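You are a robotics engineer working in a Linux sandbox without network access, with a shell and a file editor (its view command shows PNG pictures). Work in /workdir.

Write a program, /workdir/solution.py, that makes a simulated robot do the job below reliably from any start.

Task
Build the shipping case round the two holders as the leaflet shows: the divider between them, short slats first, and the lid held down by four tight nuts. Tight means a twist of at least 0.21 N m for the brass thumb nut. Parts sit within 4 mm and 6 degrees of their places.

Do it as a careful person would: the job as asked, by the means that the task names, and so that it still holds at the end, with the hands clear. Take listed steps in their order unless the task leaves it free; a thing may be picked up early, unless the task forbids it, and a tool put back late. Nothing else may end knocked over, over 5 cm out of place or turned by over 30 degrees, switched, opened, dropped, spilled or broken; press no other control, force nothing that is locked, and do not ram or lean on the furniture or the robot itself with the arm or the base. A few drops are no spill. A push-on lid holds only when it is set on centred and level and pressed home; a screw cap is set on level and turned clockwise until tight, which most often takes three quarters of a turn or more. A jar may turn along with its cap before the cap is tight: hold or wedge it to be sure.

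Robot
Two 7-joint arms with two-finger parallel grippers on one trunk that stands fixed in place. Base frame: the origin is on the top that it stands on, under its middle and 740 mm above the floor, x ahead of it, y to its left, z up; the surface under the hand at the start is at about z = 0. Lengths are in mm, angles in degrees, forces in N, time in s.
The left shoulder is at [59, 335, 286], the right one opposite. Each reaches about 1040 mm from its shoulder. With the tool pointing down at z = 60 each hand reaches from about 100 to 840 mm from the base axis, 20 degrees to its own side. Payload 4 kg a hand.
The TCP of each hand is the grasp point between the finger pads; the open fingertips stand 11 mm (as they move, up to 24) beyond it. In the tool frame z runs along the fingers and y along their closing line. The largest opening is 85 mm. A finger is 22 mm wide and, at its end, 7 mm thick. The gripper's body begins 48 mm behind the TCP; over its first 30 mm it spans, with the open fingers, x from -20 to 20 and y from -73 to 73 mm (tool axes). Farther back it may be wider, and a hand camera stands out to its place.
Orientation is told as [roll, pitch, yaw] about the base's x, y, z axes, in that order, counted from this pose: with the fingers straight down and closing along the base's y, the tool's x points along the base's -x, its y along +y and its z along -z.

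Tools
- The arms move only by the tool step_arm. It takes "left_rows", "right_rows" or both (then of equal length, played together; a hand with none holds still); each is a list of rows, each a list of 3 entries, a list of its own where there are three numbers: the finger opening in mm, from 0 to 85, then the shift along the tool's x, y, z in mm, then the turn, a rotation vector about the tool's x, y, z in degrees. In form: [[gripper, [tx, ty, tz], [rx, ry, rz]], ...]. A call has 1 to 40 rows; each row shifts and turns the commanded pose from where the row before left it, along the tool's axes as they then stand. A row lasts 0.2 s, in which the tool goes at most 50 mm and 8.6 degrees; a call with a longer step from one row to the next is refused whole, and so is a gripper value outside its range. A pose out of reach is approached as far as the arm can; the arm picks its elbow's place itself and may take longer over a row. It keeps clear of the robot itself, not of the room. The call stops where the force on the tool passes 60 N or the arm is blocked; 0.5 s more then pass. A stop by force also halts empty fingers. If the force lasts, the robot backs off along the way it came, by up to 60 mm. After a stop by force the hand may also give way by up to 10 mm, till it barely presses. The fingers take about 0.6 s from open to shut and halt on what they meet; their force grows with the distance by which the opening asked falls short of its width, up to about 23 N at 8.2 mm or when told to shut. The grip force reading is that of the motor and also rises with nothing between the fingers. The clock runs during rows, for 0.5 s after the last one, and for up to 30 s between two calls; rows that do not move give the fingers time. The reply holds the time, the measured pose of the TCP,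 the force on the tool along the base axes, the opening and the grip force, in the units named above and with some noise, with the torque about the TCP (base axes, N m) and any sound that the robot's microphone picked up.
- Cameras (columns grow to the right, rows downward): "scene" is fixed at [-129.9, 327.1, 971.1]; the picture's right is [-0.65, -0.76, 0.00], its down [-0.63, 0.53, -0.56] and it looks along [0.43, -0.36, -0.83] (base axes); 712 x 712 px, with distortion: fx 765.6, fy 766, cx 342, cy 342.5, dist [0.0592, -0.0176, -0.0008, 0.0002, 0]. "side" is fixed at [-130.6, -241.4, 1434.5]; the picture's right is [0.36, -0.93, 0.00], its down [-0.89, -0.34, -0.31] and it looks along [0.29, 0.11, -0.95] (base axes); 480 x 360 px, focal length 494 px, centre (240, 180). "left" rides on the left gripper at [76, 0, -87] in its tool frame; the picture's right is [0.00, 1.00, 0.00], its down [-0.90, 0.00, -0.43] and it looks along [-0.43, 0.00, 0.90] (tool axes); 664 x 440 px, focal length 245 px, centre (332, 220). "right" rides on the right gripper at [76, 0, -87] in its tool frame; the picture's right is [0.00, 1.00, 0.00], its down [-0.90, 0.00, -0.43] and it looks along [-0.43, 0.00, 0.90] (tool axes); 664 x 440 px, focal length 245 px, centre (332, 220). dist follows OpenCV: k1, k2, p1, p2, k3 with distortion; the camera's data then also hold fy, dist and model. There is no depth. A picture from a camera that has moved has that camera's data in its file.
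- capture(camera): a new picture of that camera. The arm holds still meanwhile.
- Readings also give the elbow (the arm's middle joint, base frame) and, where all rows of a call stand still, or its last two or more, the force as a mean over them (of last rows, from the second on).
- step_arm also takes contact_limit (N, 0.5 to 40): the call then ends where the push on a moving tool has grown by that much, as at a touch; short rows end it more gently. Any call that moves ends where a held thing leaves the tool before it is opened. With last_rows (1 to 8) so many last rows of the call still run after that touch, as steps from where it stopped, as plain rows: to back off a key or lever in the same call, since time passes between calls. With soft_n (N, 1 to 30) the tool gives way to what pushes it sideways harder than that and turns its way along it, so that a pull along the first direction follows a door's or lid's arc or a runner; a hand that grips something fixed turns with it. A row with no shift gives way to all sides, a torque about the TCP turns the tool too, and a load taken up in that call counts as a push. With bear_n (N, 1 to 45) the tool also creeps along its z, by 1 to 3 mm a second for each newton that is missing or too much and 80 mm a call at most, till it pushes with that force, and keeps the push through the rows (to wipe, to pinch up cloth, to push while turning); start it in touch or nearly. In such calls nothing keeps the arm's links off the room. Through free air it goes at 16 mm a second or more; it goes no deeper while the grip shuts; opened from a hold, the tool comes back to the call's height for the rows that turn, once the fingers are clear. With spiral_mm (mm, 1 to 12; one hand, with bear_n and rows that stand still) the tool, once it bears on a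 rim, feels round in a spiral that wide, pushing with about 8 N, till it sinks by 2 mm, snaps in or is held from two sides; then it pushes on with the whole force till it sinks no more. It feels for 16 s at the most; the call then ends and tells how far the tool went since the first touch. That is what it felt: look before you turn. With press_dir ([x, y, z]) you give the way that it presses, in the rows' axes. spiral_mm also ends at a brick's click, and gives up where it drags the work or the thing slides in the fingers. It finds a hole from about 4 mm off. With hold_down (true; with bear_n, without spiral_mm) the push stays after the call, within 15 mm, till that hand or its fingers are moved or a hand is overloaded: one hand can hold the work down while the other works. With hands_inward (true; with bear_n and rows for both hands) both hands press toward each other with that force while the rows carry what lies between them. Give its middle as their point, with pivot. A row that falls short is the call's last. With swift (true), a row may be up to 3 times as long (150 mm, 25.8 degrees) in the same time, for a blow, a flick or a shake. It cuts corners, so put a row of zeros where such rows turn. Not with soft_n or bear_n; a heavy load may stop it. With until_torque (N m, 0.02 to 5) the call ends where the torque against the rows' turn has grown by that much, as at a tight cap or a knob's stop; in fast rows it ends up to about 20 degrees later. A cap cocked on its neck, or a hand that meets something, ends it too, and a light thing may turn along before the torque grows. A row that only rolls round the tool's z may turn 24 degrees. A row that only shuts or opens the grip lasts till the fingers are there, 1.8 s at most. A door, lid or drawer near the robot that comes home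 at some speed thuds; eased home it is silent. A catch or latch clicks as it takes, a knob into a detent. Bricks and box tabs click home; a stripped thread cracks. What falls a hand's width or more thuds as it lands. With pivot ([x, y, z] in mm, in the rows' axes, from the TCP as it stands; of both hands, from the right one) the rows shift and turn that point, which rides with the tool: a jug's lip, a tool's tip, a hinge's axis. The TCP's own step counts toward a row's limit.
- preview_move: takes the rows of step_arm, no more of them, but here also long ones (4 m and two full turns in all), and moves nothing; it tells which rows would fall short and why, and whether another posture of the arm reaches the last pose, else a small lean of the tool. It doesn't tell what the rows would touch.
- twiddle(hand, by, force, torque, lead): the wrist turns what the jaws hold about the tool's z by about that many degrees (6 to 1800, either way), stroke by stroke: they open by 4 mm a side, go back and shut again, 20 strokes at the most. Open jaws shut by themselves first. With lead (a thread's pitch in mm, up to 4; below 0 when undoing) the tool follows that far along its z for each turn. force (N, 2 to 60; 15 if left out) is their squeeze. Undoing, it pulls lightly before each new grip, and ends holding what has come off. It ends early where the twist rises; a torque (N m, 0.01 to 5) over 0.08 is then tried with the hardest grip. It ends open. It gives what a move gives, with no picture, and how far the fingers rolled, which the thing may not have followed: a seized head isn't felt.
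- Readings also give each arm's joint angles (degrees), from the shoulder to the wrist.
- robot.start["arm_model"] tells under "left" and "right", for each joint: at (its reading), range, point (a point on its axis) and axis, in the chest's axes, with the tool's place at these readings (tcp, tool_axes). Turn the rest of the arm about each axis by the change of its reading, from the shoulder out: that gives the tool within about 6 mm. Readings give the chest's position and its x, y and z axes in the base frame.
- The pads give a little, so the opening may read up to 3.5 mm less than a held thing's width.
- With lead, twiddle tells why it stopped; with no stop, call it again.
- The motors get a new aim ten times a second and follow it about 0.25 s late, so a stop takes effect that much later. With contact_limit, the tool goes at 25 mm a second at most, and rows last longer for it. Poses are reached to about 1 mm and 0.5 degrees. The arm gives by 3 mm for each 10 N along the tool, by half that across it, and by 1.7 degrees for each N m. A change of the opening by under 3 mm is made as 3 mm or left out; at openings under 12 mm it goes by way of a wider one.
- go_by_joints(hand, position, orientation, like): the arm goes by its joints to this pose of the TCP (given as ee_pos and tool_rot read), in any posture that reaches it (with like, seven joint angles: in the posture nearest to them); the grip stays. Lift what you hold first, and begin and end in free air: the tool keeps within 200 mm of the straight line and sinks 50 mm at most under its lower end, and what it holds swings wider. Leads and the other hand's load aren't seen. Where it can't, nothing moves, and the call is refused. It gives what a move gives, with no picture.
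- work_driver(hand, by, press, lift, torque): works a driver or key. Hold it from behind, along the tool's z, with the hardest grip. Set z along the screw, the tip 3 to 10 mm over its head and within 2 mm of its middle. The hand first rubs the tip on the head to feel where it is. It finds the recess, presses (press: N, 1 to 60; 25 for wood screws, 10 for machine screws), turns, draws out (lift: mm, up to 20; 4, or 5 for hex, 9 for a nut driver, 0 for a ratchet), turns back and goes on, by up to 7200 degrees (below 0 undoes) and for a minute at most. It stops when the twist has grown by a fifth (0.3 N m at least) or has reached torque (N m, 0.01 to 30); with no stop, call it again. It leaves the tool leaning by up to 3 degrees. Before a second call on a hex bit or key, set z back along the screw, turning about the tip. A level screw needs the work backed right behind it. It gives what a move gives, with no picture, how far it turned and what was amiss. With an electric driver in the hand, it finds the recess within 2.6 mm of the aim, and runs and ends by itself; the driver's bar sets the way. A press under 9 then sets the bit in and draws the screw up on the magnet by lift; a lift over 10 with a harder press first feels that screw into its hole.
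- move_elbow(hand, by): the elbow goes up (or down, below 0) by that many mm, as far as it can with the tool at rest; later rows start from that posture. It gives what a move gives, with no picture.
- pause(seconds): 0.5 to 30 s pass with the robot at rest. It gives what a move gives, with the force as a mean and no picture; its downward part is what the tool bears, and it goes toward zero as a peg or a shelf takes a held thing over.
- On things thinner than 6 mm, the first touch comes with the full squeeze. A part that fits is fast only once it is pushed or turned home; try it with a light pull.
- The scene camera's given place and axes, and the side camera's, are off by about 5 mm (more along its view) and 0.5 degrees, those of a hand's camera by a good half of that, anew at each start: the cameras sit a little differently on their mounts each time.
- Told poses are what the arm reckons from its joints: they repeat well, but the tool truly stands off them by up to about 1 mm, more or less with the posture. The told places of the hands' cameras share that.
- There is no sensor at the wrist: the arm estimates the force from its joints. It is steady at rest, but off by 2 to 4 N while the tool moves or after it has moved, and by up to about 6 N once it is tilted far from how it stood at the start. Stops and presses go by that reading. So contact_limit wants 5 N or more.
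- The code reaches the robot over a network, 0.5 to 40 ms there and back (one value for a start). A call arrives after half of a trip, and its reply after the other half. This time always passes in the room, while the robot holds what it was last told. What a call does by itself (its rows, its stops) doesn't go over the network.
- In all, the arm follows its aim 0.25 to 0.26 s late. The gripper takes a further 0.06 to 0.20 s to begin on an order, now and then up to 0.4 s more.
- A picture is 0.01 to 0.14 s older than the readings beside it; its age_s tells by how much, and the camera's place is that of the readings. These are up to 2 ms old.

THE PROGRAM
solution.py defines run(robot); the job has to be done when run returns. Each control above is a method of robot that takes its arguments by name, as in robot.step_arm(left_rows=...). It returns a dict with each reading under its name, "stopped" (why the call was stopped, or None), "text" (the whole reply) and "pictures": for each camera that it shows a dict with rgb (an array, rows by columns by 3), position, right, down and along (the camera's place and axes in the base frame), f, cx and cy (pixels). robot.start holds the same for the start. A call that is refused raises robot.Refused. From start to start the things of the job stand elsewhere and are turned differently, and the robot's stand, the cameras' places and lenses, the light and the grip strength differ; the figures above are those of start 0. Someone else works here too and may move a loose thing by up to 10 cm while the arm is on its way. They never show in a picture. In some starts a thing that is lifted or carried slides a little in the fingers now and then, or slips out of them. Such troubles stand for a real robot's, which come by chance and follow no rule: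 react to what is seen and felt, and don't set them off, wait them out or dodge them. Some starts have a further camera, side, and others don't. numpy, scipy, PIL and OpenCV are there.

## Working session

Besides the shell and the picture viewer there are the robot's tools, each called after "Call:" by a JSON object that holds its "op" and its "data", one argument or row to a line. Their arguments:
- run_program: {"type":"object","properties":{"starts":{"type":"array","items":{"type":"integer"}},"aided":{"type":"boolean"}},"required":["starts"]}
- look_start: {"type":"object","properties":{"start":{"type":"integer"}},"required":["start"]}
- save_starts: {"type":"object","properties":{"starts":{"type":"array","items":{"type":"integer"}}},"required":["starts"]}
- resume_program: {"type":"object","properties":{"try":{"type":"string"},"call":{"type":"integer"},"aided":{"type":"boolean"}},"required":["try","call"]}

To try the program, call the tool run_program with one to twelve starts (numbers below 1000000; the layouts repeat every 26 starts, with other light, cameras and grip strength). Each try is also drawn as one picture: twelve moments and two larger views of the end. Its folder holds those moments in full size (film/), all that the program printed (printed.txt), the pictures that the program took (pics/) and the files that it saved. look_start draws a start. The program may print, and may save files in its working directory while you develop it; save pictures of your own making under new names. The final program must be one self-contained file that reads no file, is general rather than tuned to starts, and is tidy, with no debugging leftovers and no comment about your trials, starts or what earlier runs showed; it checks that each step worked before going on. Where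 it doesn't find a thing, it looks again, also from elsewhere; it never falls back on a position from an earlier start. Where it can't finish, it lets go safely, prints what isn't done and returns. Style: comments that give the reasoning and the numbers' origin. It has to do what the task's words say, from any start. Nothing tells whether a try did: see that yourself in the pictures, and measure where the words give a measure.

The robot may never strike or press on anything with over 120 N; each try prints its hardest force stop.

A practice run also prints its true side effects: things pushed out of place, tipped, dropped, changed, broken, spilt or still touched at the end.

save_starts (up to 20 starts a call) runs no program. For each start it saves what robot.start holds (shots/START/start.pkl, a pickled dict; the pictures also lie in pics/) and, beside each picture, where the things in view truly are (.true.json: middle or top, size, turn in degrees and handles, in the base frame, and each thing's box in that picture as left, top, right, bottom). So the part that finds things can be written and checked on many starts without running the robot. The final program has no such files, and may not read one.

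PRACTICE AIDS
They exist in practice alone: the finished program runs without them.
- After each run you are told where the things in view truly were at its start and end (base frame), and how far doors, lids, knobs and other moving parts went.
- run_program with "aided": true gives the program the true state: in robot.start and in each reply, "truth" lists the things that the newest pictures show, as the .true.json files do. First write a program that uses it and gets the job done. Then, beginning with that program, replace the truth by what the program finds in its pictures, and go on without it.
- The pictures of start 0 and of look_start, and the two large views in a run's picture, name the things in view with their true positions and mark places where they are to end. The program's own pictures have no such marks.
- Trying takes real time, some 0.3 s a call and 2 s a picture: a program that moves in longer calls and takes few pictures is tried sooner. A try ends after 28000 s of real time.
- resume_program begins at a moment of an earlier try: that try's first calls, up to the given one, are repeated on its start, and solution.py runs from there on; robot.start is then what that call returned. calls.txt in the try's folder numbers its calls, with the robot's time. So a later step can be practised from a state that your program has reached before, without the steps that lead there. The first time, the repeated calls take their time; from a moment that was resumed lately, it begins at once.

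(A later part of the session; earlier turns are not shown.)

```bash
cd /workdir && wc -l dev/p*.py && cat dev/p1_geometry.py
```

```text
  316 dev/p1_geometry.py
  287 dev/p2_vision.py
  204 dev/p3_arm.py
  514 dev/p4_job.py
 1321 total
"""Builds the shipping case: divider, two holders, twelve slats, lid and four thumb nuts.

All seeing is done with the hand cameras. Their mounts are calibrated first; after that every
part is found by laying its known edges over the pictures, on the table before it is gripped
and again in the fingers before it is set down. Lengths are in mm, angles in degrees; a pose
is a 4 x 4 matrix.
"""
import copy
import functools
import itertools

import cv2
import numpy as np
from scipy import ndimage
from scipy.spatial.transform import Rotation

# Sizes of the parts, triangulated from close pictures. The case's frame lies on the table
# under the middle of its floor, with x along the short side and y along the long one.
ROD_X, ROD_Y, ROD_TOP, ROD_RADIUS = 62.0, 103.0, 199.0, 4.0
PLATE_X, PLATE_Y = 77.0, 118.0          # half sizes of the floor and of the lid
FLOOR_TOP, RAIL_TOP, BLOCK_TOP = 12.0, 34.0, 36.0
SLAT_WIDTH, SLAT_HEIGHT, HOLE_RADIUS = 18.0, 27.0, 5.1
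LID_THICKNESS, HANDLE_TOP = 8.0, 34.0
LID_SEAT = FLOOR_TOP + 6 * SLAT_HEIGHT
NUT_RADIUS, NUT_HEIGHT, THREAD_PITCH = 13.0, 15.0, 1.25
NUT_SEAT = LID_SEAT + LID_THICKNESS
THREAD_TOP = 190.0                      # a nut slides over the rod's plain tip down to here
HOLDER_Y = 47.0                         # middles of the blocks that the holders go over
HOLDER_HEIGHT, HOLDER_TAPER = 158.0, 3.8
DIVIDER_HEIGHT, STAND_BOTTOM = 140.0, 6.0
RODS = [np.array([sx * ROD_X, sy * ROD_Y]) for sy in (-1, 1) for sx in (1, -1)]

X, Y, Z = np.eye(3)


# ---------------------------------------------------------------- poses and solids

def pose(x=0.0, y=0.0, z=0.0, roll=0.0, pitch=0.0, yaw=0.0):
    out = np.eye(4)
    out[:3, :3] = Rotation.from_euler("xyz", [roll, pitch, yaw], degrees=True).as_matrix()
    out[:3, 3] = x, y, z
    return out


def twist(step):
    """The pose of a shift and a rotation vector."""
    out = pose(*step[:3])
    out[:3, :3] = Rotation.from_rotvec(step[3:], degrees=True).as_matrix()
    return out


def untwist(frame):
    return np.r_[frame[:3, 3], Rotation.from_matrix(frame[:3, :3]).as_rotvec(degrees=True)]


def angles(frame):
    """Roll, pitch and yaw of a pose."""
    return Rotation.from_matrix(frame[:3, :3]).as_euler("xyz", degrees=True)


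def shifted(frame, shift):
    """The pose moved along the base's axes."""
    return pose(*shift) @ frame


def inverse(frame):
    return np.linalg.inv(frame)


def carry(frame, points):
    return np.asarray(points, float) @ frame[:3, :3].T + frame[:3, 3]


def unit(vectors):
    vectors = np.asarray(vectors, float)
    return vectors / (np.linalg.norm(vectors, axis=-1, keepdims=True) + 1e-12)


def apart(a, b):
    """Level distance between two poses."""
    return float(np.linalg.norm(a[:2, 3] - b[:2, 3]))


def differ(a, b):
    """Whether two poses are more than 4 mm or 4 degrees apart."""
    return np.abs(untwist(inverse(a) @ b)).max() > 4


def box(xs, ys, zs, frame=np.eye(4)):
    """A solid: six planes (n, d), with n.p + d < 0 inside."""
    planes = [np.r_[sign * axis, -sign * bound]
              for axis, span in zip((X, Y, Z), (xs, ys, zs))
              for sign, bound in ((-1, min(span)), (1, max(span)))]
    return np.array(planes) @ inverse(frame)


def moved(solids, frame):
    return np.reshape(solids, (-1, 6, 4)) @ inverse(frame)


def clearance(points, solids):
    """How far the points stay outside the solids (never more than the true distance)."""
    if len(solids) == 0:
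        return np.inf
    depth = solids[:, :, :3] @ np.reshape(points, (-1, 3)).T + solids[:, :, 3:]
    return float(depth.max(axis=1).min())


def hidden(points, eye, solids, margin=1.0):
    """For each point: does the sight line from the eye pass through a solid before it?"""
    if len(solids) == 0:
        return np.zeros(len(points), bool)
    at_eye = (solids[:, :, :3] @ eye + solids[:, :, 3] - margin)[:, :, None]
    slope = solids[:, :, :3] @ (points - eye).T
    cut = -at_eye / np.where(np.abs(slope) < 1e-9, 1e-9, slope)
    enter = np.where(slope < 0, cut, 0.0).max(axis=1)
    leave = np.where(slope >= 0, cut, np.inf).min(axis=1)
    before = 1.0 - 4.0 / np.linalg.norm(points - eye, axis=1)
    return (enter < np.minimum(leave, before)).any(axis=0)


# ---------------------------------------------------------------- the gripper's shape

def finger_joint(opening):
    """(y, z) in the tool frame of the pin that carries a finger. It swings on a 57.5 mm link,
    which gives the stated 11 to 24 mm by which the tips stand beyond the TCP."""
    y = 7.5 + opening / 2
    return y, -77.5 + np.sqrt(57.5 ** 2 - (y - 13.2) ** 2)


def tip_reach(opening):
    return finger_joint(opening)[1] + 44.5


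def gripper_pieces(opening):
    """The gripper as boxes (x span, y span, z span, frame) in the tool frame."""
    y, z = finger_joint(opening)
    crank = np.radians(33.3) - np.arcsin((y - 13.2) / 57.5)
    elbow = (30.6 + 31.7 * np.cos(crank), -83.5 + 31.7 * np.sin(crank))
    links = [((13.2, -77.5), (y, z), 19.5, 6.0), (elbow, (y + 18, z - 6.5), 13.5, 6.0),
             ((y + 18, z - 6.5), (y, z), 11.0, 6.0), ((y + 3, z), (y - 2, z + 26), 11.0, 5.0)]
    pieces = []
    for side in (pose(), pose(yaw=180)):
        pieces.append(((-11, 11), (opening / 2, opening / 2 + 7), (z + 5, z + 44.5), side))
        for (y0, z0), (y1, z1), half_x, half in links:
            along = pose(0, y0, z0, roll=np.degrees(np.arctan2(y0 - y1, z1 - z0)))
            length = np.hypot(y1 - y0, z1 - z0)
            pieces.append(((-half_x, half_x), (-half, half), (-half, length + 2), side @ along))
    pieces.append(((-38, 38), (-38, 38), (-150, -64), pose()))      # the palm
    return pieces


@functools.cache
def gripper_solids(opening):
    return np.array([box(*piece) for piece in gripper_pieces(opening)])


@functools.cache
def gripper_points(opening):
    """Points on the gripper, its camera and the wrist, for testing how near they come to things."""
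    pieces = gripper_pieces(opening) + [((58, 96), (-22, 22), (-115, -78), pose()),
                                        ((-48, 85), (-48, 48), (-260, -135), pose())]
    clouds = []
    for *spans, frame in pieces:
        ticks = [np.linspace(a, b, int(np.clip(abs(b - a) // 9 + 2, 3, 6))) for a, b in spans]
        clouds.append(carry(frame, list(itertools.product(*ticks))))
    return np.vstack(clouds)


# ---------------------------------------------------------------- the parts' shapes

def edge(a, b, faces, count=None, drop=(0, 0, 0), radius=0.0):
    """Sample points of a straight edge, as rows of: point, direction, the normals of the two
    faces that meet there, the way across the second face, and a radius for the flank of a rod."""
    a, b = np.array(a, float), np.array(b, float)
    length = np.linalg.norm(b - a)
    count = count or int(np.clip(length // 6, 2, 30))
    inset = min(0.3, 3.0 / length)
    return [np.r_[a + (b - a) * t, unit(b - a), faces[0], faces[1], drop, radius]
            for t in np.linspace(inset, 1 - inset, count)]


def ring(x, y, z, radius, count=16):
    """The rim of a hole, or of a disc, in a face that looks up."""
    turns = np.linspace(0, 2 * np.pi, count, endpoint=False)
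    return [np.r_[x + radius * c, y + radius * s, z, -s, c, 0, Z, Z, 0, 0, 0, 0]
            for c, s in zip(np.cos(turns), np.sin(turns))]


def top_face(xs, ys, z, height, ends=None):
    """The four upper edges of a block."""
    down = (0, 0, -height)
    rows = []
    for x, out in zip(sorted(xs), (-X, X)):
        rows += edge((x, ys[0], z), (x, ys[1], z), (Z, out), ends, down)
    for y, out in zip(sorted(ys), (-Y, Y)):
        rows += edge((xs[0], y, z), (xs[1], y, z), (Z, out), None, down)
    return rows


class Shape:
    """A kind of part. Its origin is the middle of its underside and the fingers close along its y.

    groups: sets of edges, each of which has to show; solids: the room it fills; inner: points on
    its material; feet: the points that have to find their seat; width: what the fingers span;
    rest: the origin's height on the table; period: the turn after which it looks the same."""

    def __init__(self, name, groups, solids=(), inner=(), feet=(), width=0.0, rest=0.0, period=180):
        self.name, self.width, self.rest, self.period = name, width, rest, period
        self.edges = np.array([np.r_[row, k] for k, rows in enumerate(groups) for row in rows])
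        self.solids, self.inner, self.feet = np.array(solids), np.array(inner, float), np.array(feet, float)


def slat_shape(name, span):
    """The holes lie at x = +-span, 15 mm from the ends."""
    xs, ys, top = (-span - 15, span + 15), (-SLAT_WIDTH / 2, SLAT_WIDTH / 2), SLAT_HEIGHT
    groups = [top_face(xs, ys, top, top, ends=4), ring(span, 0, top, HOLE_RADIUS), ring(-span, 0, top, HOLE_RADIUS)]
    return Shape(name, groups, [box(xs, ys, (0, top))], [(x, 0, top) for x in np.linspace(12 - span, span - 12, 9)],
                 [(span, 0, 0), (-span, 0, 0)], SLAT_WIDTH)


def lid_shape():
    """The long side and the handle run along x."""
    xs, ys, top = (-PLATE_Y, PLATE_Y), (-PLATE_X, PLATE_X), LID_THICKNESS
    groups = [top_face(xs, ys, top, top), [row for y, x in RODS for row in ring(x, y, top, HOLE_RADIUS, 20)]]
    solids = [box(xs, ys, (0, top)), box((-50, 50), (-9, 9), (top, HANDLE_TOP))]
    return Shape("lid", groups, solids, [(x, y, top) for x in (-85, 85) for y in (-66, 0, 66)],
                 [(x, y, 0) for y, x in RODS], 18.0)


def case_shape():
    floor, rods = top_face((-PLATE_X, PLATE_X), (-PLATE_Y, PLATE_Y), FLOOR_TOP, FLOOR_TOP), []
    solids = [box((-PLATE_X, PLATE_X), (-PLATE_Y, PLATE_Y), (0, FLOOR_TOP))]
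    for y in (-12.0, -5.8, 5.8, 12.0):      # the rails beside the divider's slot
        floor += edge((-40, y, RAIL_TOP), (40, y, RAIL_TOP), (Z, Z), 8)
    for x, y in RODS:
        for side in (-1, 1):            # the tips are sampled densely: under the lid nothing else shows
            rods += edge((x, y, 30), (x, y, NUT_SEAT), (Z, Z), 28, radius=side * ROD_RADIUS)
            rods += edge((x, y, NUT_SEAT + 3), (x, y, ROD_TOP), (Z, Z), 6, radius=side * ROD_RADIUS)
        rods += ring(x, y, ROD_TOP, ROD_RADIUS - 1, 12)
        solids.append(box((x - 4, x + 4), (y - 4, y + 4), (0, ROD_TOP)))
    return Shape("case", [floor, rods], solids, [(x, y, FLOOR_TOP) for x in (-55, 55) for y in (-70, 0, 70)])


def holder_shape():
    """An open tube of four 7 mm boards with scalloped tops; it widens upward. The wide boards face y."""
    def on_wide(x, z, depth=0.0):
        return x, 29.9 + 0.065 * z - depth, z

    def on_narrow(y, z, depth=0.0):
        return 33.4 + 0.0886 * z - depth, y, z

    wide_top = [(-47.7, 157.7), (-41.5, 157.7), (-26.9, 144.6), (26.9, 144.6), (41.5, 157.7), (47.7, 157.7)]
    narrow_top = [(-28.4, 156.5), (-17.3, 146.5), (17.3, 146.5), (28.4, 156.5)]
    groups, solids, inner = [], [], []
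    for turn in (pose(), pose(yaw=180)):
        wide, narrow, end = carry(turn, unit([(0, 1, -0.065), (1, 0, -0.089), (-1, 0, -0.081)]))
        lines = [([on_board(*point, depth) for point in top], (Z, Z))
                 for on_board, top in ((on_wide, wide_top), (on_narrow, narrow_top)) for depth in (0, 6.8)]
        lines += [([on_wide(-35, 0), on_wide(*wide_top[0])], (wide, end)),
                  ([on_wide(35, 0), on_wide(*wide_top[-1])], (wide, narrow)),
                  ([on_wide(-35, 0), on_wide(35, 0)], (wide, wide)),
                  ([on_narrow(-22, 0), on_narrow(22, 0)], (narrow, narrow))]
        groups.append([row for line, faces in lines for a, b in itertools.pairwise(carry(turn, line))
                       for row in edge(a, b, faces, int(min(np.linalg.norm(b - a) // 5 + 1, 12)))])
        inner += list(carry(turn, [on_wide(x, 144.6, 3.4) for x in (-20, 20)] + [on_narrow(y, 146.5, 3.4) for y in (-10, 10)]))
        for low, high, half in ((0, 75, 38), (75, 145, 44)):
            solids.append(box((-half, half), (-7, 0), (low, high), turn @ pose(y=29.9, roll=-HOLDER_TAPER)))
            solids.append(box((-7, 0), (6 - half, half - 6), (low, high), turn @ pose(x=33.4, pitch=5)))
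        solids += [box((34 * x, 48 * x), (25, 40), (144, HOLDER_HEIGHT), turn) for x in (-1, 1)]
    return Shape("holder", groups, solids, inner, [(x, y, 0) for x in (-27, 27) for y in (-22, 22)], 7.5)


def divider_shape():
    top = DIVIDER_HEIGHT
    edges = top_face((-50, 50), (-3, 3), top, top, ends=2)
    for sx, sy in itertools.product((-1, 1), repeat=2):
        edges += edge((50 * sx, 3 * sy, 30), (50 * sx, 3 * sy, top), (sx * X, sy * Y), 10)
    return Shape("divider", [edges], [box((-50, 50), (-3, 3), (0, top))],
                 [(x, 0, z) for x in (-42, 0, 42) for z in (60, 100, top)],
                 [(-40, 0, 0), (40, 0, 0)], 6.0, rest=STAND_BOTTOM)


def nut_shape():
    groups = [ring(0, 0, NUT_HEIGHT, NUT_RADIUS, 32), ring(0, 0, NUT_HEIGHT, 4.1, 16)]
    return Shape("nut", groups, [box((-12, 12), (-12, 12), (0, NUT_HEIGHT))],
                 [row[:3] for row in ring(0, 0, NUT_HEIGHT, 8.5, 6)], [(0, 0, 0)], 2 * NUT_RADIUS, period=0)


SHORT, LONG = slat_shape("short slat", ROD_X), slat_shape("long slat", ROD_Y)
LID, CASE, HOLDER, DIVIDER, NUT = lid_shape(), case_shape(), holder_shape(), divider_shape(), nut_shape()


class Part:
    """A shape at a pose; support is the share of its edges that the pictures bore out."""

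    def __init__(self, shape, frame, support=1.0):
        self.shape, self.pose, self.support = shape, frame, support

    def solids(self):
        return moved(self.shape.solids, self.pose)

    def resting(self):
        """Its pose set flat on the table, so that a fit's small errors don't add up from look to look."""
        x, y, _ = carry(self.pose, self.shape.edges[:, :3].mean(axis=0) * Z)
        return pose(x, y, self.shape.rest, yaw=angles(self.pose)[2])


def joined(*solids):
    return np.concatenate([np.zeros((0, 6, 4))] + [np.reshape(some, (-1, 6, 4)) for some in solids])


def solids_of(parts):
    return joined(*(part.solids() for part in parts))
```

```bash
cd /workdir && cat dev/p2_vision.py
```

```text
# ---------------------------------------------------------------- seeing

def sample(image, pixels):
    """The image at fractional pixel places."""
    flat = np.reshape(pixels, (-1, pixels.shape[-2], 2)).astype(np.float32)
    out = cv2.remap(image, flat, None, cv2.INTER_LINEAR, borderMode=cv2.BORDER_REPLICATE)
    return out.reshape(pixels.shape[:-1] + image.shape[2:])


def edge_field(image, blur):
    """Edges as double-angle vectors of length 0 to 1. Summed along a line's normal they
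    reward an edge that runs with the line and punish one that crosses it."""
    gx, gy = (cv2.Sobel(image, cv2.CV_32F, *order, scale=1 / 8) for order in ((1, 0), (0, 1)))
    xx, yy, xy = (gx * gx).sum(2), (gy * gy).sum(2), (gx * gy).sum(2)
    field = np.dstack([xx - yy, 2 * xy]) / (xx + yy + 9.0 ** 2)[..., None]    # grain stays under 9 a pixel
    return cv2.GaussianBlur(field, (0, 0), blur)


def camera_pose(picture):
    frame = pose(*picture["position"])
    frame[:3, :3] = Rotation.from_matrix(np.array([picture[key] for key in ("right", "down", "along")]).T).as_matrix()
    return frame


class View:
    """A hand camera's picture. holder is the camera's told pose on the tool, mount the correction
    to that, and load the solids of what the fingers hold, in the tool frame."""

    def __init__(self, picture, holder, mount, opening, load=()):
        self.image = cv2.GaussianBlur(np.asarray(picture["rgb"], np.float32), (0, 0), 0.5)
        self.focal = picture["f"]
        self.centre = np.array([picture["cx"], picture["cy"]]) - 0.5
        self.told = camera_pose(picture)
        self.camera, self.tool = self.told @ twist(mount), self.told @ inverse(holder)
        self.opening, self.load = opening, load
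        # Wood and brass are redder than the green mat, whose own tint depends on the camera.
        red, green = self.image[..., 0], self.image[..., 1]
        warmth = (red - green) / (red + green + 20)
        self.warmth = warmth - np.percentile(warmth[:240][green[:240] > 40], 12)

    @property
    def eye(self):
        return self.camera[:3, 3]

    def from_tool(self, tool):
        """The same camera with the tool at another pose."""
        view = copy.copy(self)
        view.camera, view.tool = tool @ inverse(self.tool) @ self.camera, tool
        return view

    def in_hand(self):
        """The view counted from the tool, for looking at what rides in the fingers."""
        view = self.from_tool(pose())
        view.load = ()
        return view

    def depth(self, points):
        return (points - self.eye) @ self.camera[:3, 2]

    def project(self, points):
        local = (points - self.eye) @ self.camera[:3, :3]
        return local[..., :2] / np.maximum(local[..., 2:], 1.0) * self.focal + self.centre

    def within(self, pixels, border=4):
        height, width = self.image.shape[:2]
        return ((pixels >= border) & (pixels < (width - border, height - border))).all(axis=-1)

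    def sees(self, points, solids=()):
        blocks = joined(moved(joined(gripper_solids(round(self.opening)), self.load), self.tool), solids)
        return self.within(self.project(points)) & (self.depth(points) > 20) & ~hidden(points, self.eye, blocks)

    def free_pixels(self):
        """1 where the picture isn't covered by the gripper."""
        free = np.ones(self.image.shape[:2], np.float32)
        for *spans, frame in gripper_pieces(self.opening):
            corners = carry(frame, list(itertools.product(*spans)))
            corners[:, 2] = np.maximum(corners[:, 2], -85)      # the rest is behind the camera
            hull = cv2.convexHull(self.project(carry(self.tool, corners)).astype(np.int32))
            cv2.fillConvexPoly(free, hull, 0)
        return cv2.erode(free, np.ones((9, 9), np.uint8))

    def plane(self, xs, ys, z):
        """Pixels of a level grid of points."""
        grid = np.stack(np.broadcast_arrays(xs[None, :], ys[:, None], z), axis=-1)
        return self.project(grid)


def trace(view, edges, frame):
    """Where a part's edge samples lie, in space and in the picture, and their normals there."""
    points, along = carry(frame, edges[:, :3]), edges[:, 3:6] @ frame[:3, :3].T
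    points = points + edges[:, 15:16] * unit(np.cross(along, view.eye - points))
    pixels = view.project(points)
    normals = unit(view.project(points + 0.1 * along) - pixels)[:, ::-1] * (1, -1)
    return points, pixels, normals


def usable_edges(view, edges, frame, solids):
    """The samples that this view shows, without those whose side face is seen so nearly
    edge-on that its two edges blur into one."""
    points, pixels, normals = trace(view, edges, frame)
    sight = unit(view.eye - points) @ frame[:3, :3]
    first, second = (edges[:, 6:9] * sight).sum(1), (edges[:, 9:12] * sight).sum(1)
    flank = np.abs(((view.project(points + edges[:, 12:15] @ frame[:3, :3].T) - pixels) * normals).sum(1))
    blurred = (second > 0) & (flank > 0.4) & (flank < 3.0)
    facing = (first > 0.06) | (second > 0.06) | (edges[:, 15] != 0)
    return edges[facing & ~blurred & view.sees(points, solids)]


def find_steps(view, pixels, normals, reach):
    """Along each normal, the offset of the best colour step within reach, and its steepness."""
    ticks = np.arange(-reach - 2.5, reach + 2.51, 0.25)
    line = pixels[:, None] + normals[:, None] * ticks[:, None]
    along = (normals[:, ::-1] * (1, -1))[:, None]
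    profile = sum(sample(view.image, line + k * along) for k in (-0.8, 0, 0.8)) / 3

    def steepness(values):
        return 4 * np.linalg.norm(ndimage.gaussian_filter1d(values, 1.5, axis=1, order=1), axis=2)

    slope = steepness(profile)
    peaks = (slope == ndimage.maximum_filter1d(slope, 5, axis=1)) & (np.abs(ticks) <= reach + 0.5)
    merit = np.sqrt(slope) * peaks / (1 + 0.5 * (ticks / reach) ** 2)
    best, rows = merit.argmax(1), np.arange(len(pixels))
    # The lens blurs light, not grey levels: only with the gamma undone is the step's middle
    # where the edge is.
    slope_of_light = steepness((profile / 255) ** 2.2) * (np.abs(ticks - ticks[best, None]) <= 1.75)
    weight = np.maximum(slope_of_light - 0.6 * slope_of_light.max(1, keepdims=True), 0) + 1e-12
    return (weight * ticks).sum(1) / weight.sum(1), slope[rows, best] * (merit[rows, best] > 0)


LYING = (10, 10, 1.0, 0.3, 0.3, 6)      # how far a fit may move a part that rests on something level


def fit(shape, guess, views, freedom=LYING, solids=(), reaches=(4, 2.5, 1.5, 1.5)):
    """Moves the shape from the guess until its edges lie on the pictures' edges."""
    step, stiffness = np.zeros(6), np.diag(1 / np.array(freedom, float) ** 2)
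    edges = [usable_edges(view, shape.edges, guess, solids) for view in views]
    pairs = [(view, rows) for view, rows in zip(views, edges) if len(rows)]
    if sum(map(len, edges)) < 12:
        return Part(shape, guess, 0.0)
    for reach in reaches:
        frame, slopes, offsets, strengths, slack = guess @ twist(step), [], [], [], []
        for view, rows in pairs:
            points, pixels, normals = trace(view, rows, frame)
            offset, strength = find_steps(view, pixels, normals, reach)
            outward = (normals * (pixels - view.centre)).sum(1, keepdims=True)
            by_shift = np.hstack([normals * view.focal, -outward]) @ view.camera[:3, :3].T
            by_shift /= view.depth(points)[:, None]
            by_turn = np.radians(np.cross(points - frame[:3, 3], by_shift))
            slopes.append(np.hstack([by_shift @ guess[:3, :3], by_turn @ guess[:3, :3]]))
            offsets.append(offset)
            strengths.append(strength)
            slack.append(0.55 + 0.2 * view.focal / view.depth(points))      # the shapes are good to 0.2 mm
        slopes, offsets, found = np.vstack(slopes), np.hstack(offsets), np.hstack(strengths) > 5
        change = np.zeros(6)
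        for scale in (reach, reach / 2, reach / 4, reach / 4):
            weight = found / (1 + ((offsets - slopes @ change) / scale) ** 2) ** 2 / 0.7 ** 2
            change = np.linalg.solve(slopes.T * weight @ slopes + stiffness,
                                     slopes.T * weight @ offsets - stiffness @ step)
        step = step + change
    agrees, groups = found & (np.abs(offsets - slopes @ change) < np.hstack(slack)), np.vstack(edges)[:, 16]
    shown = [k for k in set(groups) if np.sum(groups == k) > np.sum(shape.edges[:, 16] == k) / 3]
    support = min([agrees.mean()] + [agrees[groups == k].mean() + 0.3 for k in shown])
    return Part(shape, guess @ twist(step), float(support))


def woodenness(part, views, solids=()):
    """The share of the part's inner points that don't show the mat's colour."""
    points, votes = carry(part.pose, part.shape.inner), []
    for view in views:
        pixels = view.project(points)
        bright = sample(view.image, pixels)[:, 0] > 225         # where the red is clipped, the colour is lost
        votes += list(((sample(view.warmth, pixels) > 0.045) | bright)[view.sees(points, solids)])
    return float(np.mean(votes)) if votes else 0.0


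def level_template(shape, yaw):
    """The shape's level edges, turned: their places, their heights in steps of 4 mm below the
    topmost one, and their normals as double-angle vectors."""
    rows = shape.edges[(np.abs(shape.edges[:, 5]) < 0.8) & (shape.edges[:, 2] > 1)]
    turn = pose(z=shape.rest, yaw=yaw)
    points, along = carry(turn, rows[:, :3]), rows[:, 3:6] @ turn[:3, :3].T
    double = 2 * np.arctan2(along[:, 0], -along[:, 1])
    top = points[:, 2].max()
    heights = np.round(top - 4 * np.round((top - points[:, 2]) / 4 - 1e-6), 1)
    return points[:, :2], heights, np.c_[np.cos(double), np.sin(double)].astype(np.float32)


def candidates(shape, views, region, count):
    """Rough poses of a shape that rests on the table in region = (x0, x1, y0, y1). The pictures
    are laid onto the planes of its edges, where only edges at that height agree between them."""
    cell = 2.0 if shape.period else 1.0
    places, heights, _ = level_template(shape, 0)
    extent = np.linalg.norm(places, axis=1).max()
    pad = int(extent / cell) + 2
    xs, ys = (np.arange(a - pad * cell, b + pad * cell, cell) for a, b in (region[:2], region[2:]))
    fields = {z: np.zeros((len(ys), len(xs), 3), np.float32) for z in set(heights)}
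    for view in views:
        free = view.free_pixels()
        for z, total in fields.items():
            pixels = view.plane(xs, ys, z)
            seen = cv2.erode(sample(free, pixels) * view.within(pixels), np.ones((5, 5), np.uint8))
            total += np.dstack([edge_field(sample(view.image, pixels), 0.9) * seen[..., None], seen])
    fields = {z: [total[..., k] / np.maximum(total[..., 2], 1) for k in (0, 1)] for z, total in fields.items()}
    best = np.full((len(ys) - 2 * pad, len(xs) - 2 * pad), -1.0, np.float32)
    best_yaw = np.zeros_like(best)
    for yaw in np.arange(0, shape.period or 1, np.degrees(1.8 * cell / extent)):
        score = np.zeros_like(best)
        places, heights, normals = level_template(shape, yaw)
        for (i, j), z, normal in zip(np.round(places / cell).astype(int) + pad, heights, normals):
            for field, weight in zip(fields[z], normal):
                score += weight * field[j:j + best.shape[0], i:i + best.shape[1]]
        score /= len(places)
        best_yaw[score > best] = yaw
        best = np.maximum(best, score)
    rows, columns = np.nonzero((best == ndimage.maximum_filter(best, 7)) & (best > 0.1))
    order = np.argsort(-best[rows, columns])[:count]
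    return [pose(xs[columns[k] + pad], ys[rows[k] + pad], shape.rest, yaw=best_yaw[rows[k], columns[k]])
            for k in order]


def detect(shape, views, region, count, solids=(), least=0.6):
    """Up to count parts of this shape that rest on the table in the region, the clearest first."""
    fits = [fit(shape, guess, views, solids=solids) for guess in candidates(shape, views, region, 2 * count + 5)]
    parts = []
    for part in sorted(fits, key=lambda part: -part.support):
        inner = carry(part.pose, shape.inner)
        if (part.support >= least and woodenness(part, views, solids) > 0.75
                and clearance(inner, solids_of(parts)) > 5 and clearance(inner, joined(solids)) > 1):
            parts.append(part)
    return parts[:count]


def holes_in(view, z):
    """Middles of the dark round holes in the faces that lie z above the table."""
    xs, ys = np.arange(60.0, 560), np.arange(-700.0, 700)
    pixels = view.plane(xs, ys, z)
    sharp = np.linalg.norm(np.gradient(pixels, axis=1), axis=2) > 0.45      # a hole spans 4 pixels or more
    red = sample(view.image[..., 0], pixels)
    radius = np.hypot(*np.mgrid[-8:9, -8:9])
    core = cv2.filter2D(red, -1, (radius < 3.3) / np.sum(radius < 3.3))
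    collar = cv2.erode(cv2.GaussianBlur(red, (0, 0), 0.8), ((radius > 6.6) & (radius < 7.6)).astype(np.uint8))
    contrast = (collar - core) / (collar + 20) * (sharp & view.within(pixels, 12))
    hole = Shape("hole", [ring(0, 0, 0, HOLE_RADIUS, 24)])
    fits = [fit(hole, pose(xs[i], ys[j], z), [view], (5, 5, 0.01, 0.01, 0.01, 0.01), reaches=(2, 1.5))
            for j, i in zip(*np.nonzero((contrast == ndimage.maximum_filter(contrast, 11)) & (contrast > 0.25)))]
    return [part.pose[:3, 3] for part in fits if part.support > 0.85]


def calibrate(views):
    """The correction of a hand camera's told pose that makes the slats' and the lid's holes
    stand still from view to view. Also gives how many sightings agree with it."""
    sightings = [(k, place) for k, view in enumerate(views) for place in holes_in(view, SLAT_HEIGHT)]
    holes, used = [], set()
    for _, place in sightings:          # no two holes are nearer than 30 mm to each other
        near = [n for n, (_, other) in enumerate(sightings) if n not in used and np.linalg.norm(other - place) < 17]
        if len({sightings[n][0] for n in near}) == len(near) >= 3:
            used.update(near)
            holes.append([sightings[n] for n in near])
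    if len(holes) < 4:
        return np.zeros(6), 0
    which = np.array([(n, k) for n, seen in enumerate(holes) for k, _ in seen])
    pixels = np.array([views[k].project(place) for seen in holes for k, place in seen])
    told = np.array([view.told for view in views])
    # The unknowns are the mount's shift and turn and the holes' places, each with a prior.
    prior = np.r_[np.zeros(6), np.ravel([seen[0][1] for seen in holes])]
    spread = np.r_[5, 5, 8, 0.5, 0.5, 0.5, np.full(3 * len(holes), 50.0)]

    def errors(values):
        cameras = inverse(told @ twist(values[:6]))[which[:, 1]]
        local = np.einsum("nij,nj->ni", cameras[:, :3, :3], values[6:].reshape(-1, 3)[which[:, 0]]) + cameras[:, :3, 3]
        return np.r_[np.ravel(local[:, :2] / local[:, 2:] * views[0].focal + views[0].centre - pixels),
                     0.3 * (values - prior) / spread]

    values = prior.copy()
    for scales in ((10, 5, 2, 1), (3, 1.5, 0.8, 0.8)):
        for scale in scales:
            error = errors(values)
            slopes = np.array([(errors(values + 1e-3 * axis) - error) / 1e-3 for axis in np.eye(len(values))]).T
            weight = 1 / (1 + (error / scale) ** 2)
            weight[pixels.size:] = 1
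            values -= np.linalg.solve(slopes.T * weight @ slopes, slopes.T * weight @ error)
        # Now it is plain which holes are the lid's. Their known heights fix the mount along its view.
        prior[8::3] = np.where(values[8::3] > (SLAT_HEIGHT + LID_THICKNESS) / 2, SLAT_HEIGHT, LID_THICKNESS)
        spread[8::3] = 0.2
    return values[:6], int(np.sum(np.abs(errors(values)[:pixels.size]).reshape(-1, 2).max(axis=1) < 0.8))
```

```bash
cd /workdir && cat dev/p3_arm.py
```

```text
# ---------------------------------------------------------------- moving

DOWN = pose(pitch=180)                  # the tool's axes at roll, pitch and yaw zero
UPPER_ARM, FOREARM, WRIST = 421.0, 314.0, 310.0     # from the arm model; the last one ends at the TCP
TRAVEL_Z = ROD_TOP + 18                 # nothing on the table is taller than the rods
TOUCH = 8                               # N; the force reading is off by up to 4 N in motion


class Trouble(Exception):
    """A step didn't go as planned. It may be tried again after a new look."""


class Arm:
    """One hand: where it is, what it holds, and how to move it and look with it."""

    def __init__(self, robot, name):
        self.robot, self.name, self.side = robot, name, 1 if name == "left" else -1
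        start = robot.start
        self.shoulder = np.add(start["chest position"], start["arm_model"][name]["point"][1])
        self.read(start)
        self.grip = float(np.clip(self.opening, 0, 85))
        self.holder = inverse(self.tool) @ camera_pose(start["pictures"][name])
        self.mount, self.calibrated = np.zeros(6), False
        self.load = None                # the part in the fingers, with its pose in the tool frame
        self.keep_out = joined()        # the solids that stand higher than the rods

    def read(self, reply):
        self.tool = pose(*reply[self.name + "_ee_pos"], *reply[self.name + "_tool_rot"]) @ DOWN
        self.opening, self.joints = reply[self.name + "_grip_width"], reply[self.name + "_joint angles"]
        self.twist = -float(np.dot(reply[self.name + "_moment"], self.tool[:3, 2]))    # against a clockwise turn
        return reply

    def look(self):
        picture = self.robot.capture(camera=self.name)["pictures"][self.name]
        return View(picture, self.holder, self.mount, self.opening, self.load.solids() if self.load else ())

    # ---- what the arm can reach

    def middle_yaw(self, tool):
        """The middle of the last joint's range lies 140 degrees round from the arm's own direction."""
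        x, y, _ = carry(tool, -WRIST * Z) - self.shoulder
        return np.degrees(np.arctan2(y, x)) + 140 * self.side

    def yaw(self, tool):
        """The tool's yaw, counted within that range, so that no move winds past the joint's stop."""
        middle = self.middle_yaw(tool)
        return middle + (angles(tool @ DOWN)[2] - middle + 180) % 360 - 180

    def polar(self, tool):
        """The wrist's distance and bearing from the shoulder, seen from above; the TCP's height;
        and the tool's roll, pitch and yaw."""
        x, y, _ = carry(tool, -WRIST * Z) - self.shoulder
        return np.r_[np.hypot(x, y), np.degrees(np.arctan2(y, x)), tool[2, 3], angles(tool @ DOWN)[:2], self.yaw(tool)]

    def from_polar(self, distance, bearing, z, *turn):
        tool = pose(0, 0, z, *turn) @ DOWN
        wrist = self.shoulder + carry(pose(yaw=bearing), distance * X)
        return shifted(tool, (wrist + WRIST * tool[:3, 2]) * (1, 1, 0))

    def strain(self, tool):
        """How near the pose is to the joints' limits; it is in reach below 1. The elbow's range
        keeps the wrist 243 to 734 mm from the shoulder, and the wrist bends by up to 117 degrees."""
        line = carry(tool, -WRIST * Z) - self.shoulder
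        length, out = np.linalg.norm(line), unit(line)
        cosine = np.clip((FOREARM ** 2 + length ** 2 - UPPER_ARM ** 2) / (2 * FOREARM * length), -1, 1)
        forearm = out * cosine - unit(Z - out[2] * out) * np.sqrt(1 - cosine ** 2)
        bend = np.degrees(np.arccos(forearm @ tool[:3, 2]))
        return max(abs(length - 488) / 236, bend / 112, abs(self.yaw(tool) - self.middle_yaw(tool)) / 176)

    def bulk(self):
        """Points on the hand and its load, in the tool frame."""
        points = gripper_points(round(self.opening))
        if self.load is None:
            return points
        shape = self.load.shape
        return np.vstack([points, carry(self.load.pose, np.vstack([shape.feet, shape.edges[::3, :3]]))])

    def aloft(self, tool):
        """The pose raised until fingers and load clear everything on the table."""
        return shifted(tool, max(TRAVEL_Z - carry(tool, self.bulk())[:, 2].min(), 0) * Z)

    # ---- rows

    def between(self, start, end, shares):
        """Poses on the way from start to end, on an arc round the shoulder."""
        a, b = self.polar(start), self.polar(end)
        return [self.from_polar(*(a + share * (b - a))) for share in shares]

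    def rows(self, way, step):
        """Rows along the poses, with a half step at each end for a gentle start and stop."""
        rows = []
        for start, end in itertools.pairwise(way):
            eighths = [untwist(inverse(a) @ b) for a, b in itertools.pairwise(self.between(start, end, np.arange(9) / 8))]
            count = int(np.ceil(8 * (np.linalg.norm(np.reshape(eighths, (8, 2, 3)), axis=2) / (step, 8.2)).max()))
            shares = [0, 1] if count < 2 else np.clip((np.arange(count + 2) - 0.5) / count, 0, 1)
            for a, b in itertools.pairwise(self.between(start, end, shares)):
                row = untwist(inverse(a) @ b)
                rows.append([self.grip, row[:3].tolist(), row[3:].tolist()])
        return rows

    def send(self, rows, **options):
        for first in range(0, len(rows), 40):
            reply = self.read(self.robot.step_arm(**{self.name + "_rows": rows[first:first + 40]}, **options))
            if self.load and self.opening < self.load.shape.width - 4:
                name, self.load = self.load.shape.name, None
                raise Trouble(f"the {name} slipped out of the fingers")
            if reply["stopped"]:
                return reply["stopped"]
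        return None

    def play(self, rows, **options):
        """Plays the rows; gives the reason if the tool didn't get to their end. Rows are always
        counted from the measured pose, so the joints' lag doesn't add up from move to move."""
        aim = functools.reduce(np.matmul, (twist(np.r_[shift, turn]) for _, shift, turn in rows), self.tool)
        stopped = self.send(rows, **options)
        miss = untwist(inverse(aim) @ self.tool)
        if stopped or (np.linalg.norm(miss[:3]) < 10 and np.linalg.norm(miss[3:]) < 3):
            return stopped
        self.send(self.rows([aim, self.tool], 47))      # only a stop calls the commanded pose back by itself
        return "out of reach"

    # ---- moves

    def move(self, *targets):
        """Through free air."""
        stopped = self.play(self.rows([self.tool, *targets], 47))
        if stopped:
            raise Trouble(f"the {self.name} hand didn't get where it was sent: {stopped}")

    def feel(self, target, force=TOUCH):
        """Slowly toward the target; True if a touch ended the move."""
        return self.play(self.rows([self.tool, target], 5), contact_limit=force) is not None

        self.grip = float(opening)
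        self.play([[self.grip, [0, 0, 0], [0, 0, 0]]])

    def roll(self, turn, lead=0.0, **options):
        """Turns the tool about its own z, following a thread of that lead; True if it was stopped."""
        count = int(abs(turn) // 23.9) + 1
        return self.play([[self.grip, [0, 0, lead * turn / 360 / count], [0, 0, turn / count]]] * count,
                         **options) is not None

    def route(self, start, end):
        """The way between two raised poses. The upper arm stands upright with the wrist some 270 mm
        from the shoulder; a turn made there winds the shoulder up, and swings the load against the
        arm's column. So wide turns are made farther out, as far as there is room."""
        a, b = self.polar(start), self.polar(end)
        ways = [[start, end]] if np.abs(a - b)[[1, 5]].max() < 30 else []
        for distance, lift in itertools.product((430, 380, 330), (0, 70)):
            ways.append([start, *(self.from_polar(max(p[0], distance), p[1], p[2] + lift, *p[3:]) for p in (a, b)), end])
        bulk = self.bulk()

        def room(tools):
            return min(min(clearance(carry(tool, bulk), self.keep_out), 30) - 300 * max(self.strain(tool) - 1, 0)
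                       for tool in tools)

        enough, rooms = room([start, end]) - 3, []
        for way in ways:
            rooms.append(room([tool for leg in itertools.pairwise(way) for tool in self.between(*leg, np.arange(16) / 16)]))
            if rooms[-1] > enough:
                break
        return ways[np.argmax(rooms)]

    def travel(self, target):
        """Up, across and down to the target."""
        if self.wound_up():
            self.unwind()
        way = [self.tool, *self.route(self.aloft(self.tool), self.aloft(target)), target]
        self.move(*(a for before, a in itertools.pairwise(way[:-1]) if differ(a, before) and differ(a, target)), target)

    def park(self):
        """To its own side, clear of where the other hand works."""
        rest = pose(420, 500 * self.side, 300, yaw=40 * self.side) @ DOWN
        if apart(self.tool, rest) > 30:
            self.travel(rest)

    # ---- the posture

    def last_joint(self, tool):
        """About where the last joint stands at that pose in the usual posture."""
        return 20 - self.side * (self.yaw(tool) - self.middle_yaw(tool))

    def wound_up(self):
        """The arm picks its own elbow, and may come to stand with its shoulder turned half round, or
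        with its wrist on the far side of the last joint's stop."""
        first, second, third, *_, last = self.joints
        return second < -15 or max(abs(first), abs(third)) > 145 or abs(last - self.last_joint(self.tool)) > 180

    def unwind(self):
        """Back to the usual posture. With the upper arm upright the first and third joints turn about
        the same line, so there they can be turned back without the hand swinging far."""
        _, bearing, *_, yaw = self.polar(self.tool)
        self.play(self.rows([self.tool, self.aloft(self.tool), self.from_polar(330, bearing, 430, 0, 0, yaw)], 47))
        target = self.from_polar(350, bearing, 430, 0, 0, bearing + 90 * self.side)
        try:
            self.read(self.robot.move_elbow(hand=self.name, by=100))
            self.read(self.robot.go_by_joints(
                hand=self.name, position=target[:3, 3].tolist(), orientation=angles(target @ DOWN).tolist(),
                like=[float(-bearing * self.side), 5, 0, 80, 0, 95, float(self.last_joint(target))]))
        except self.robot.Refused as refusal:
            print(f"The {self.name} arm keeps its posture: {refusal}")
```

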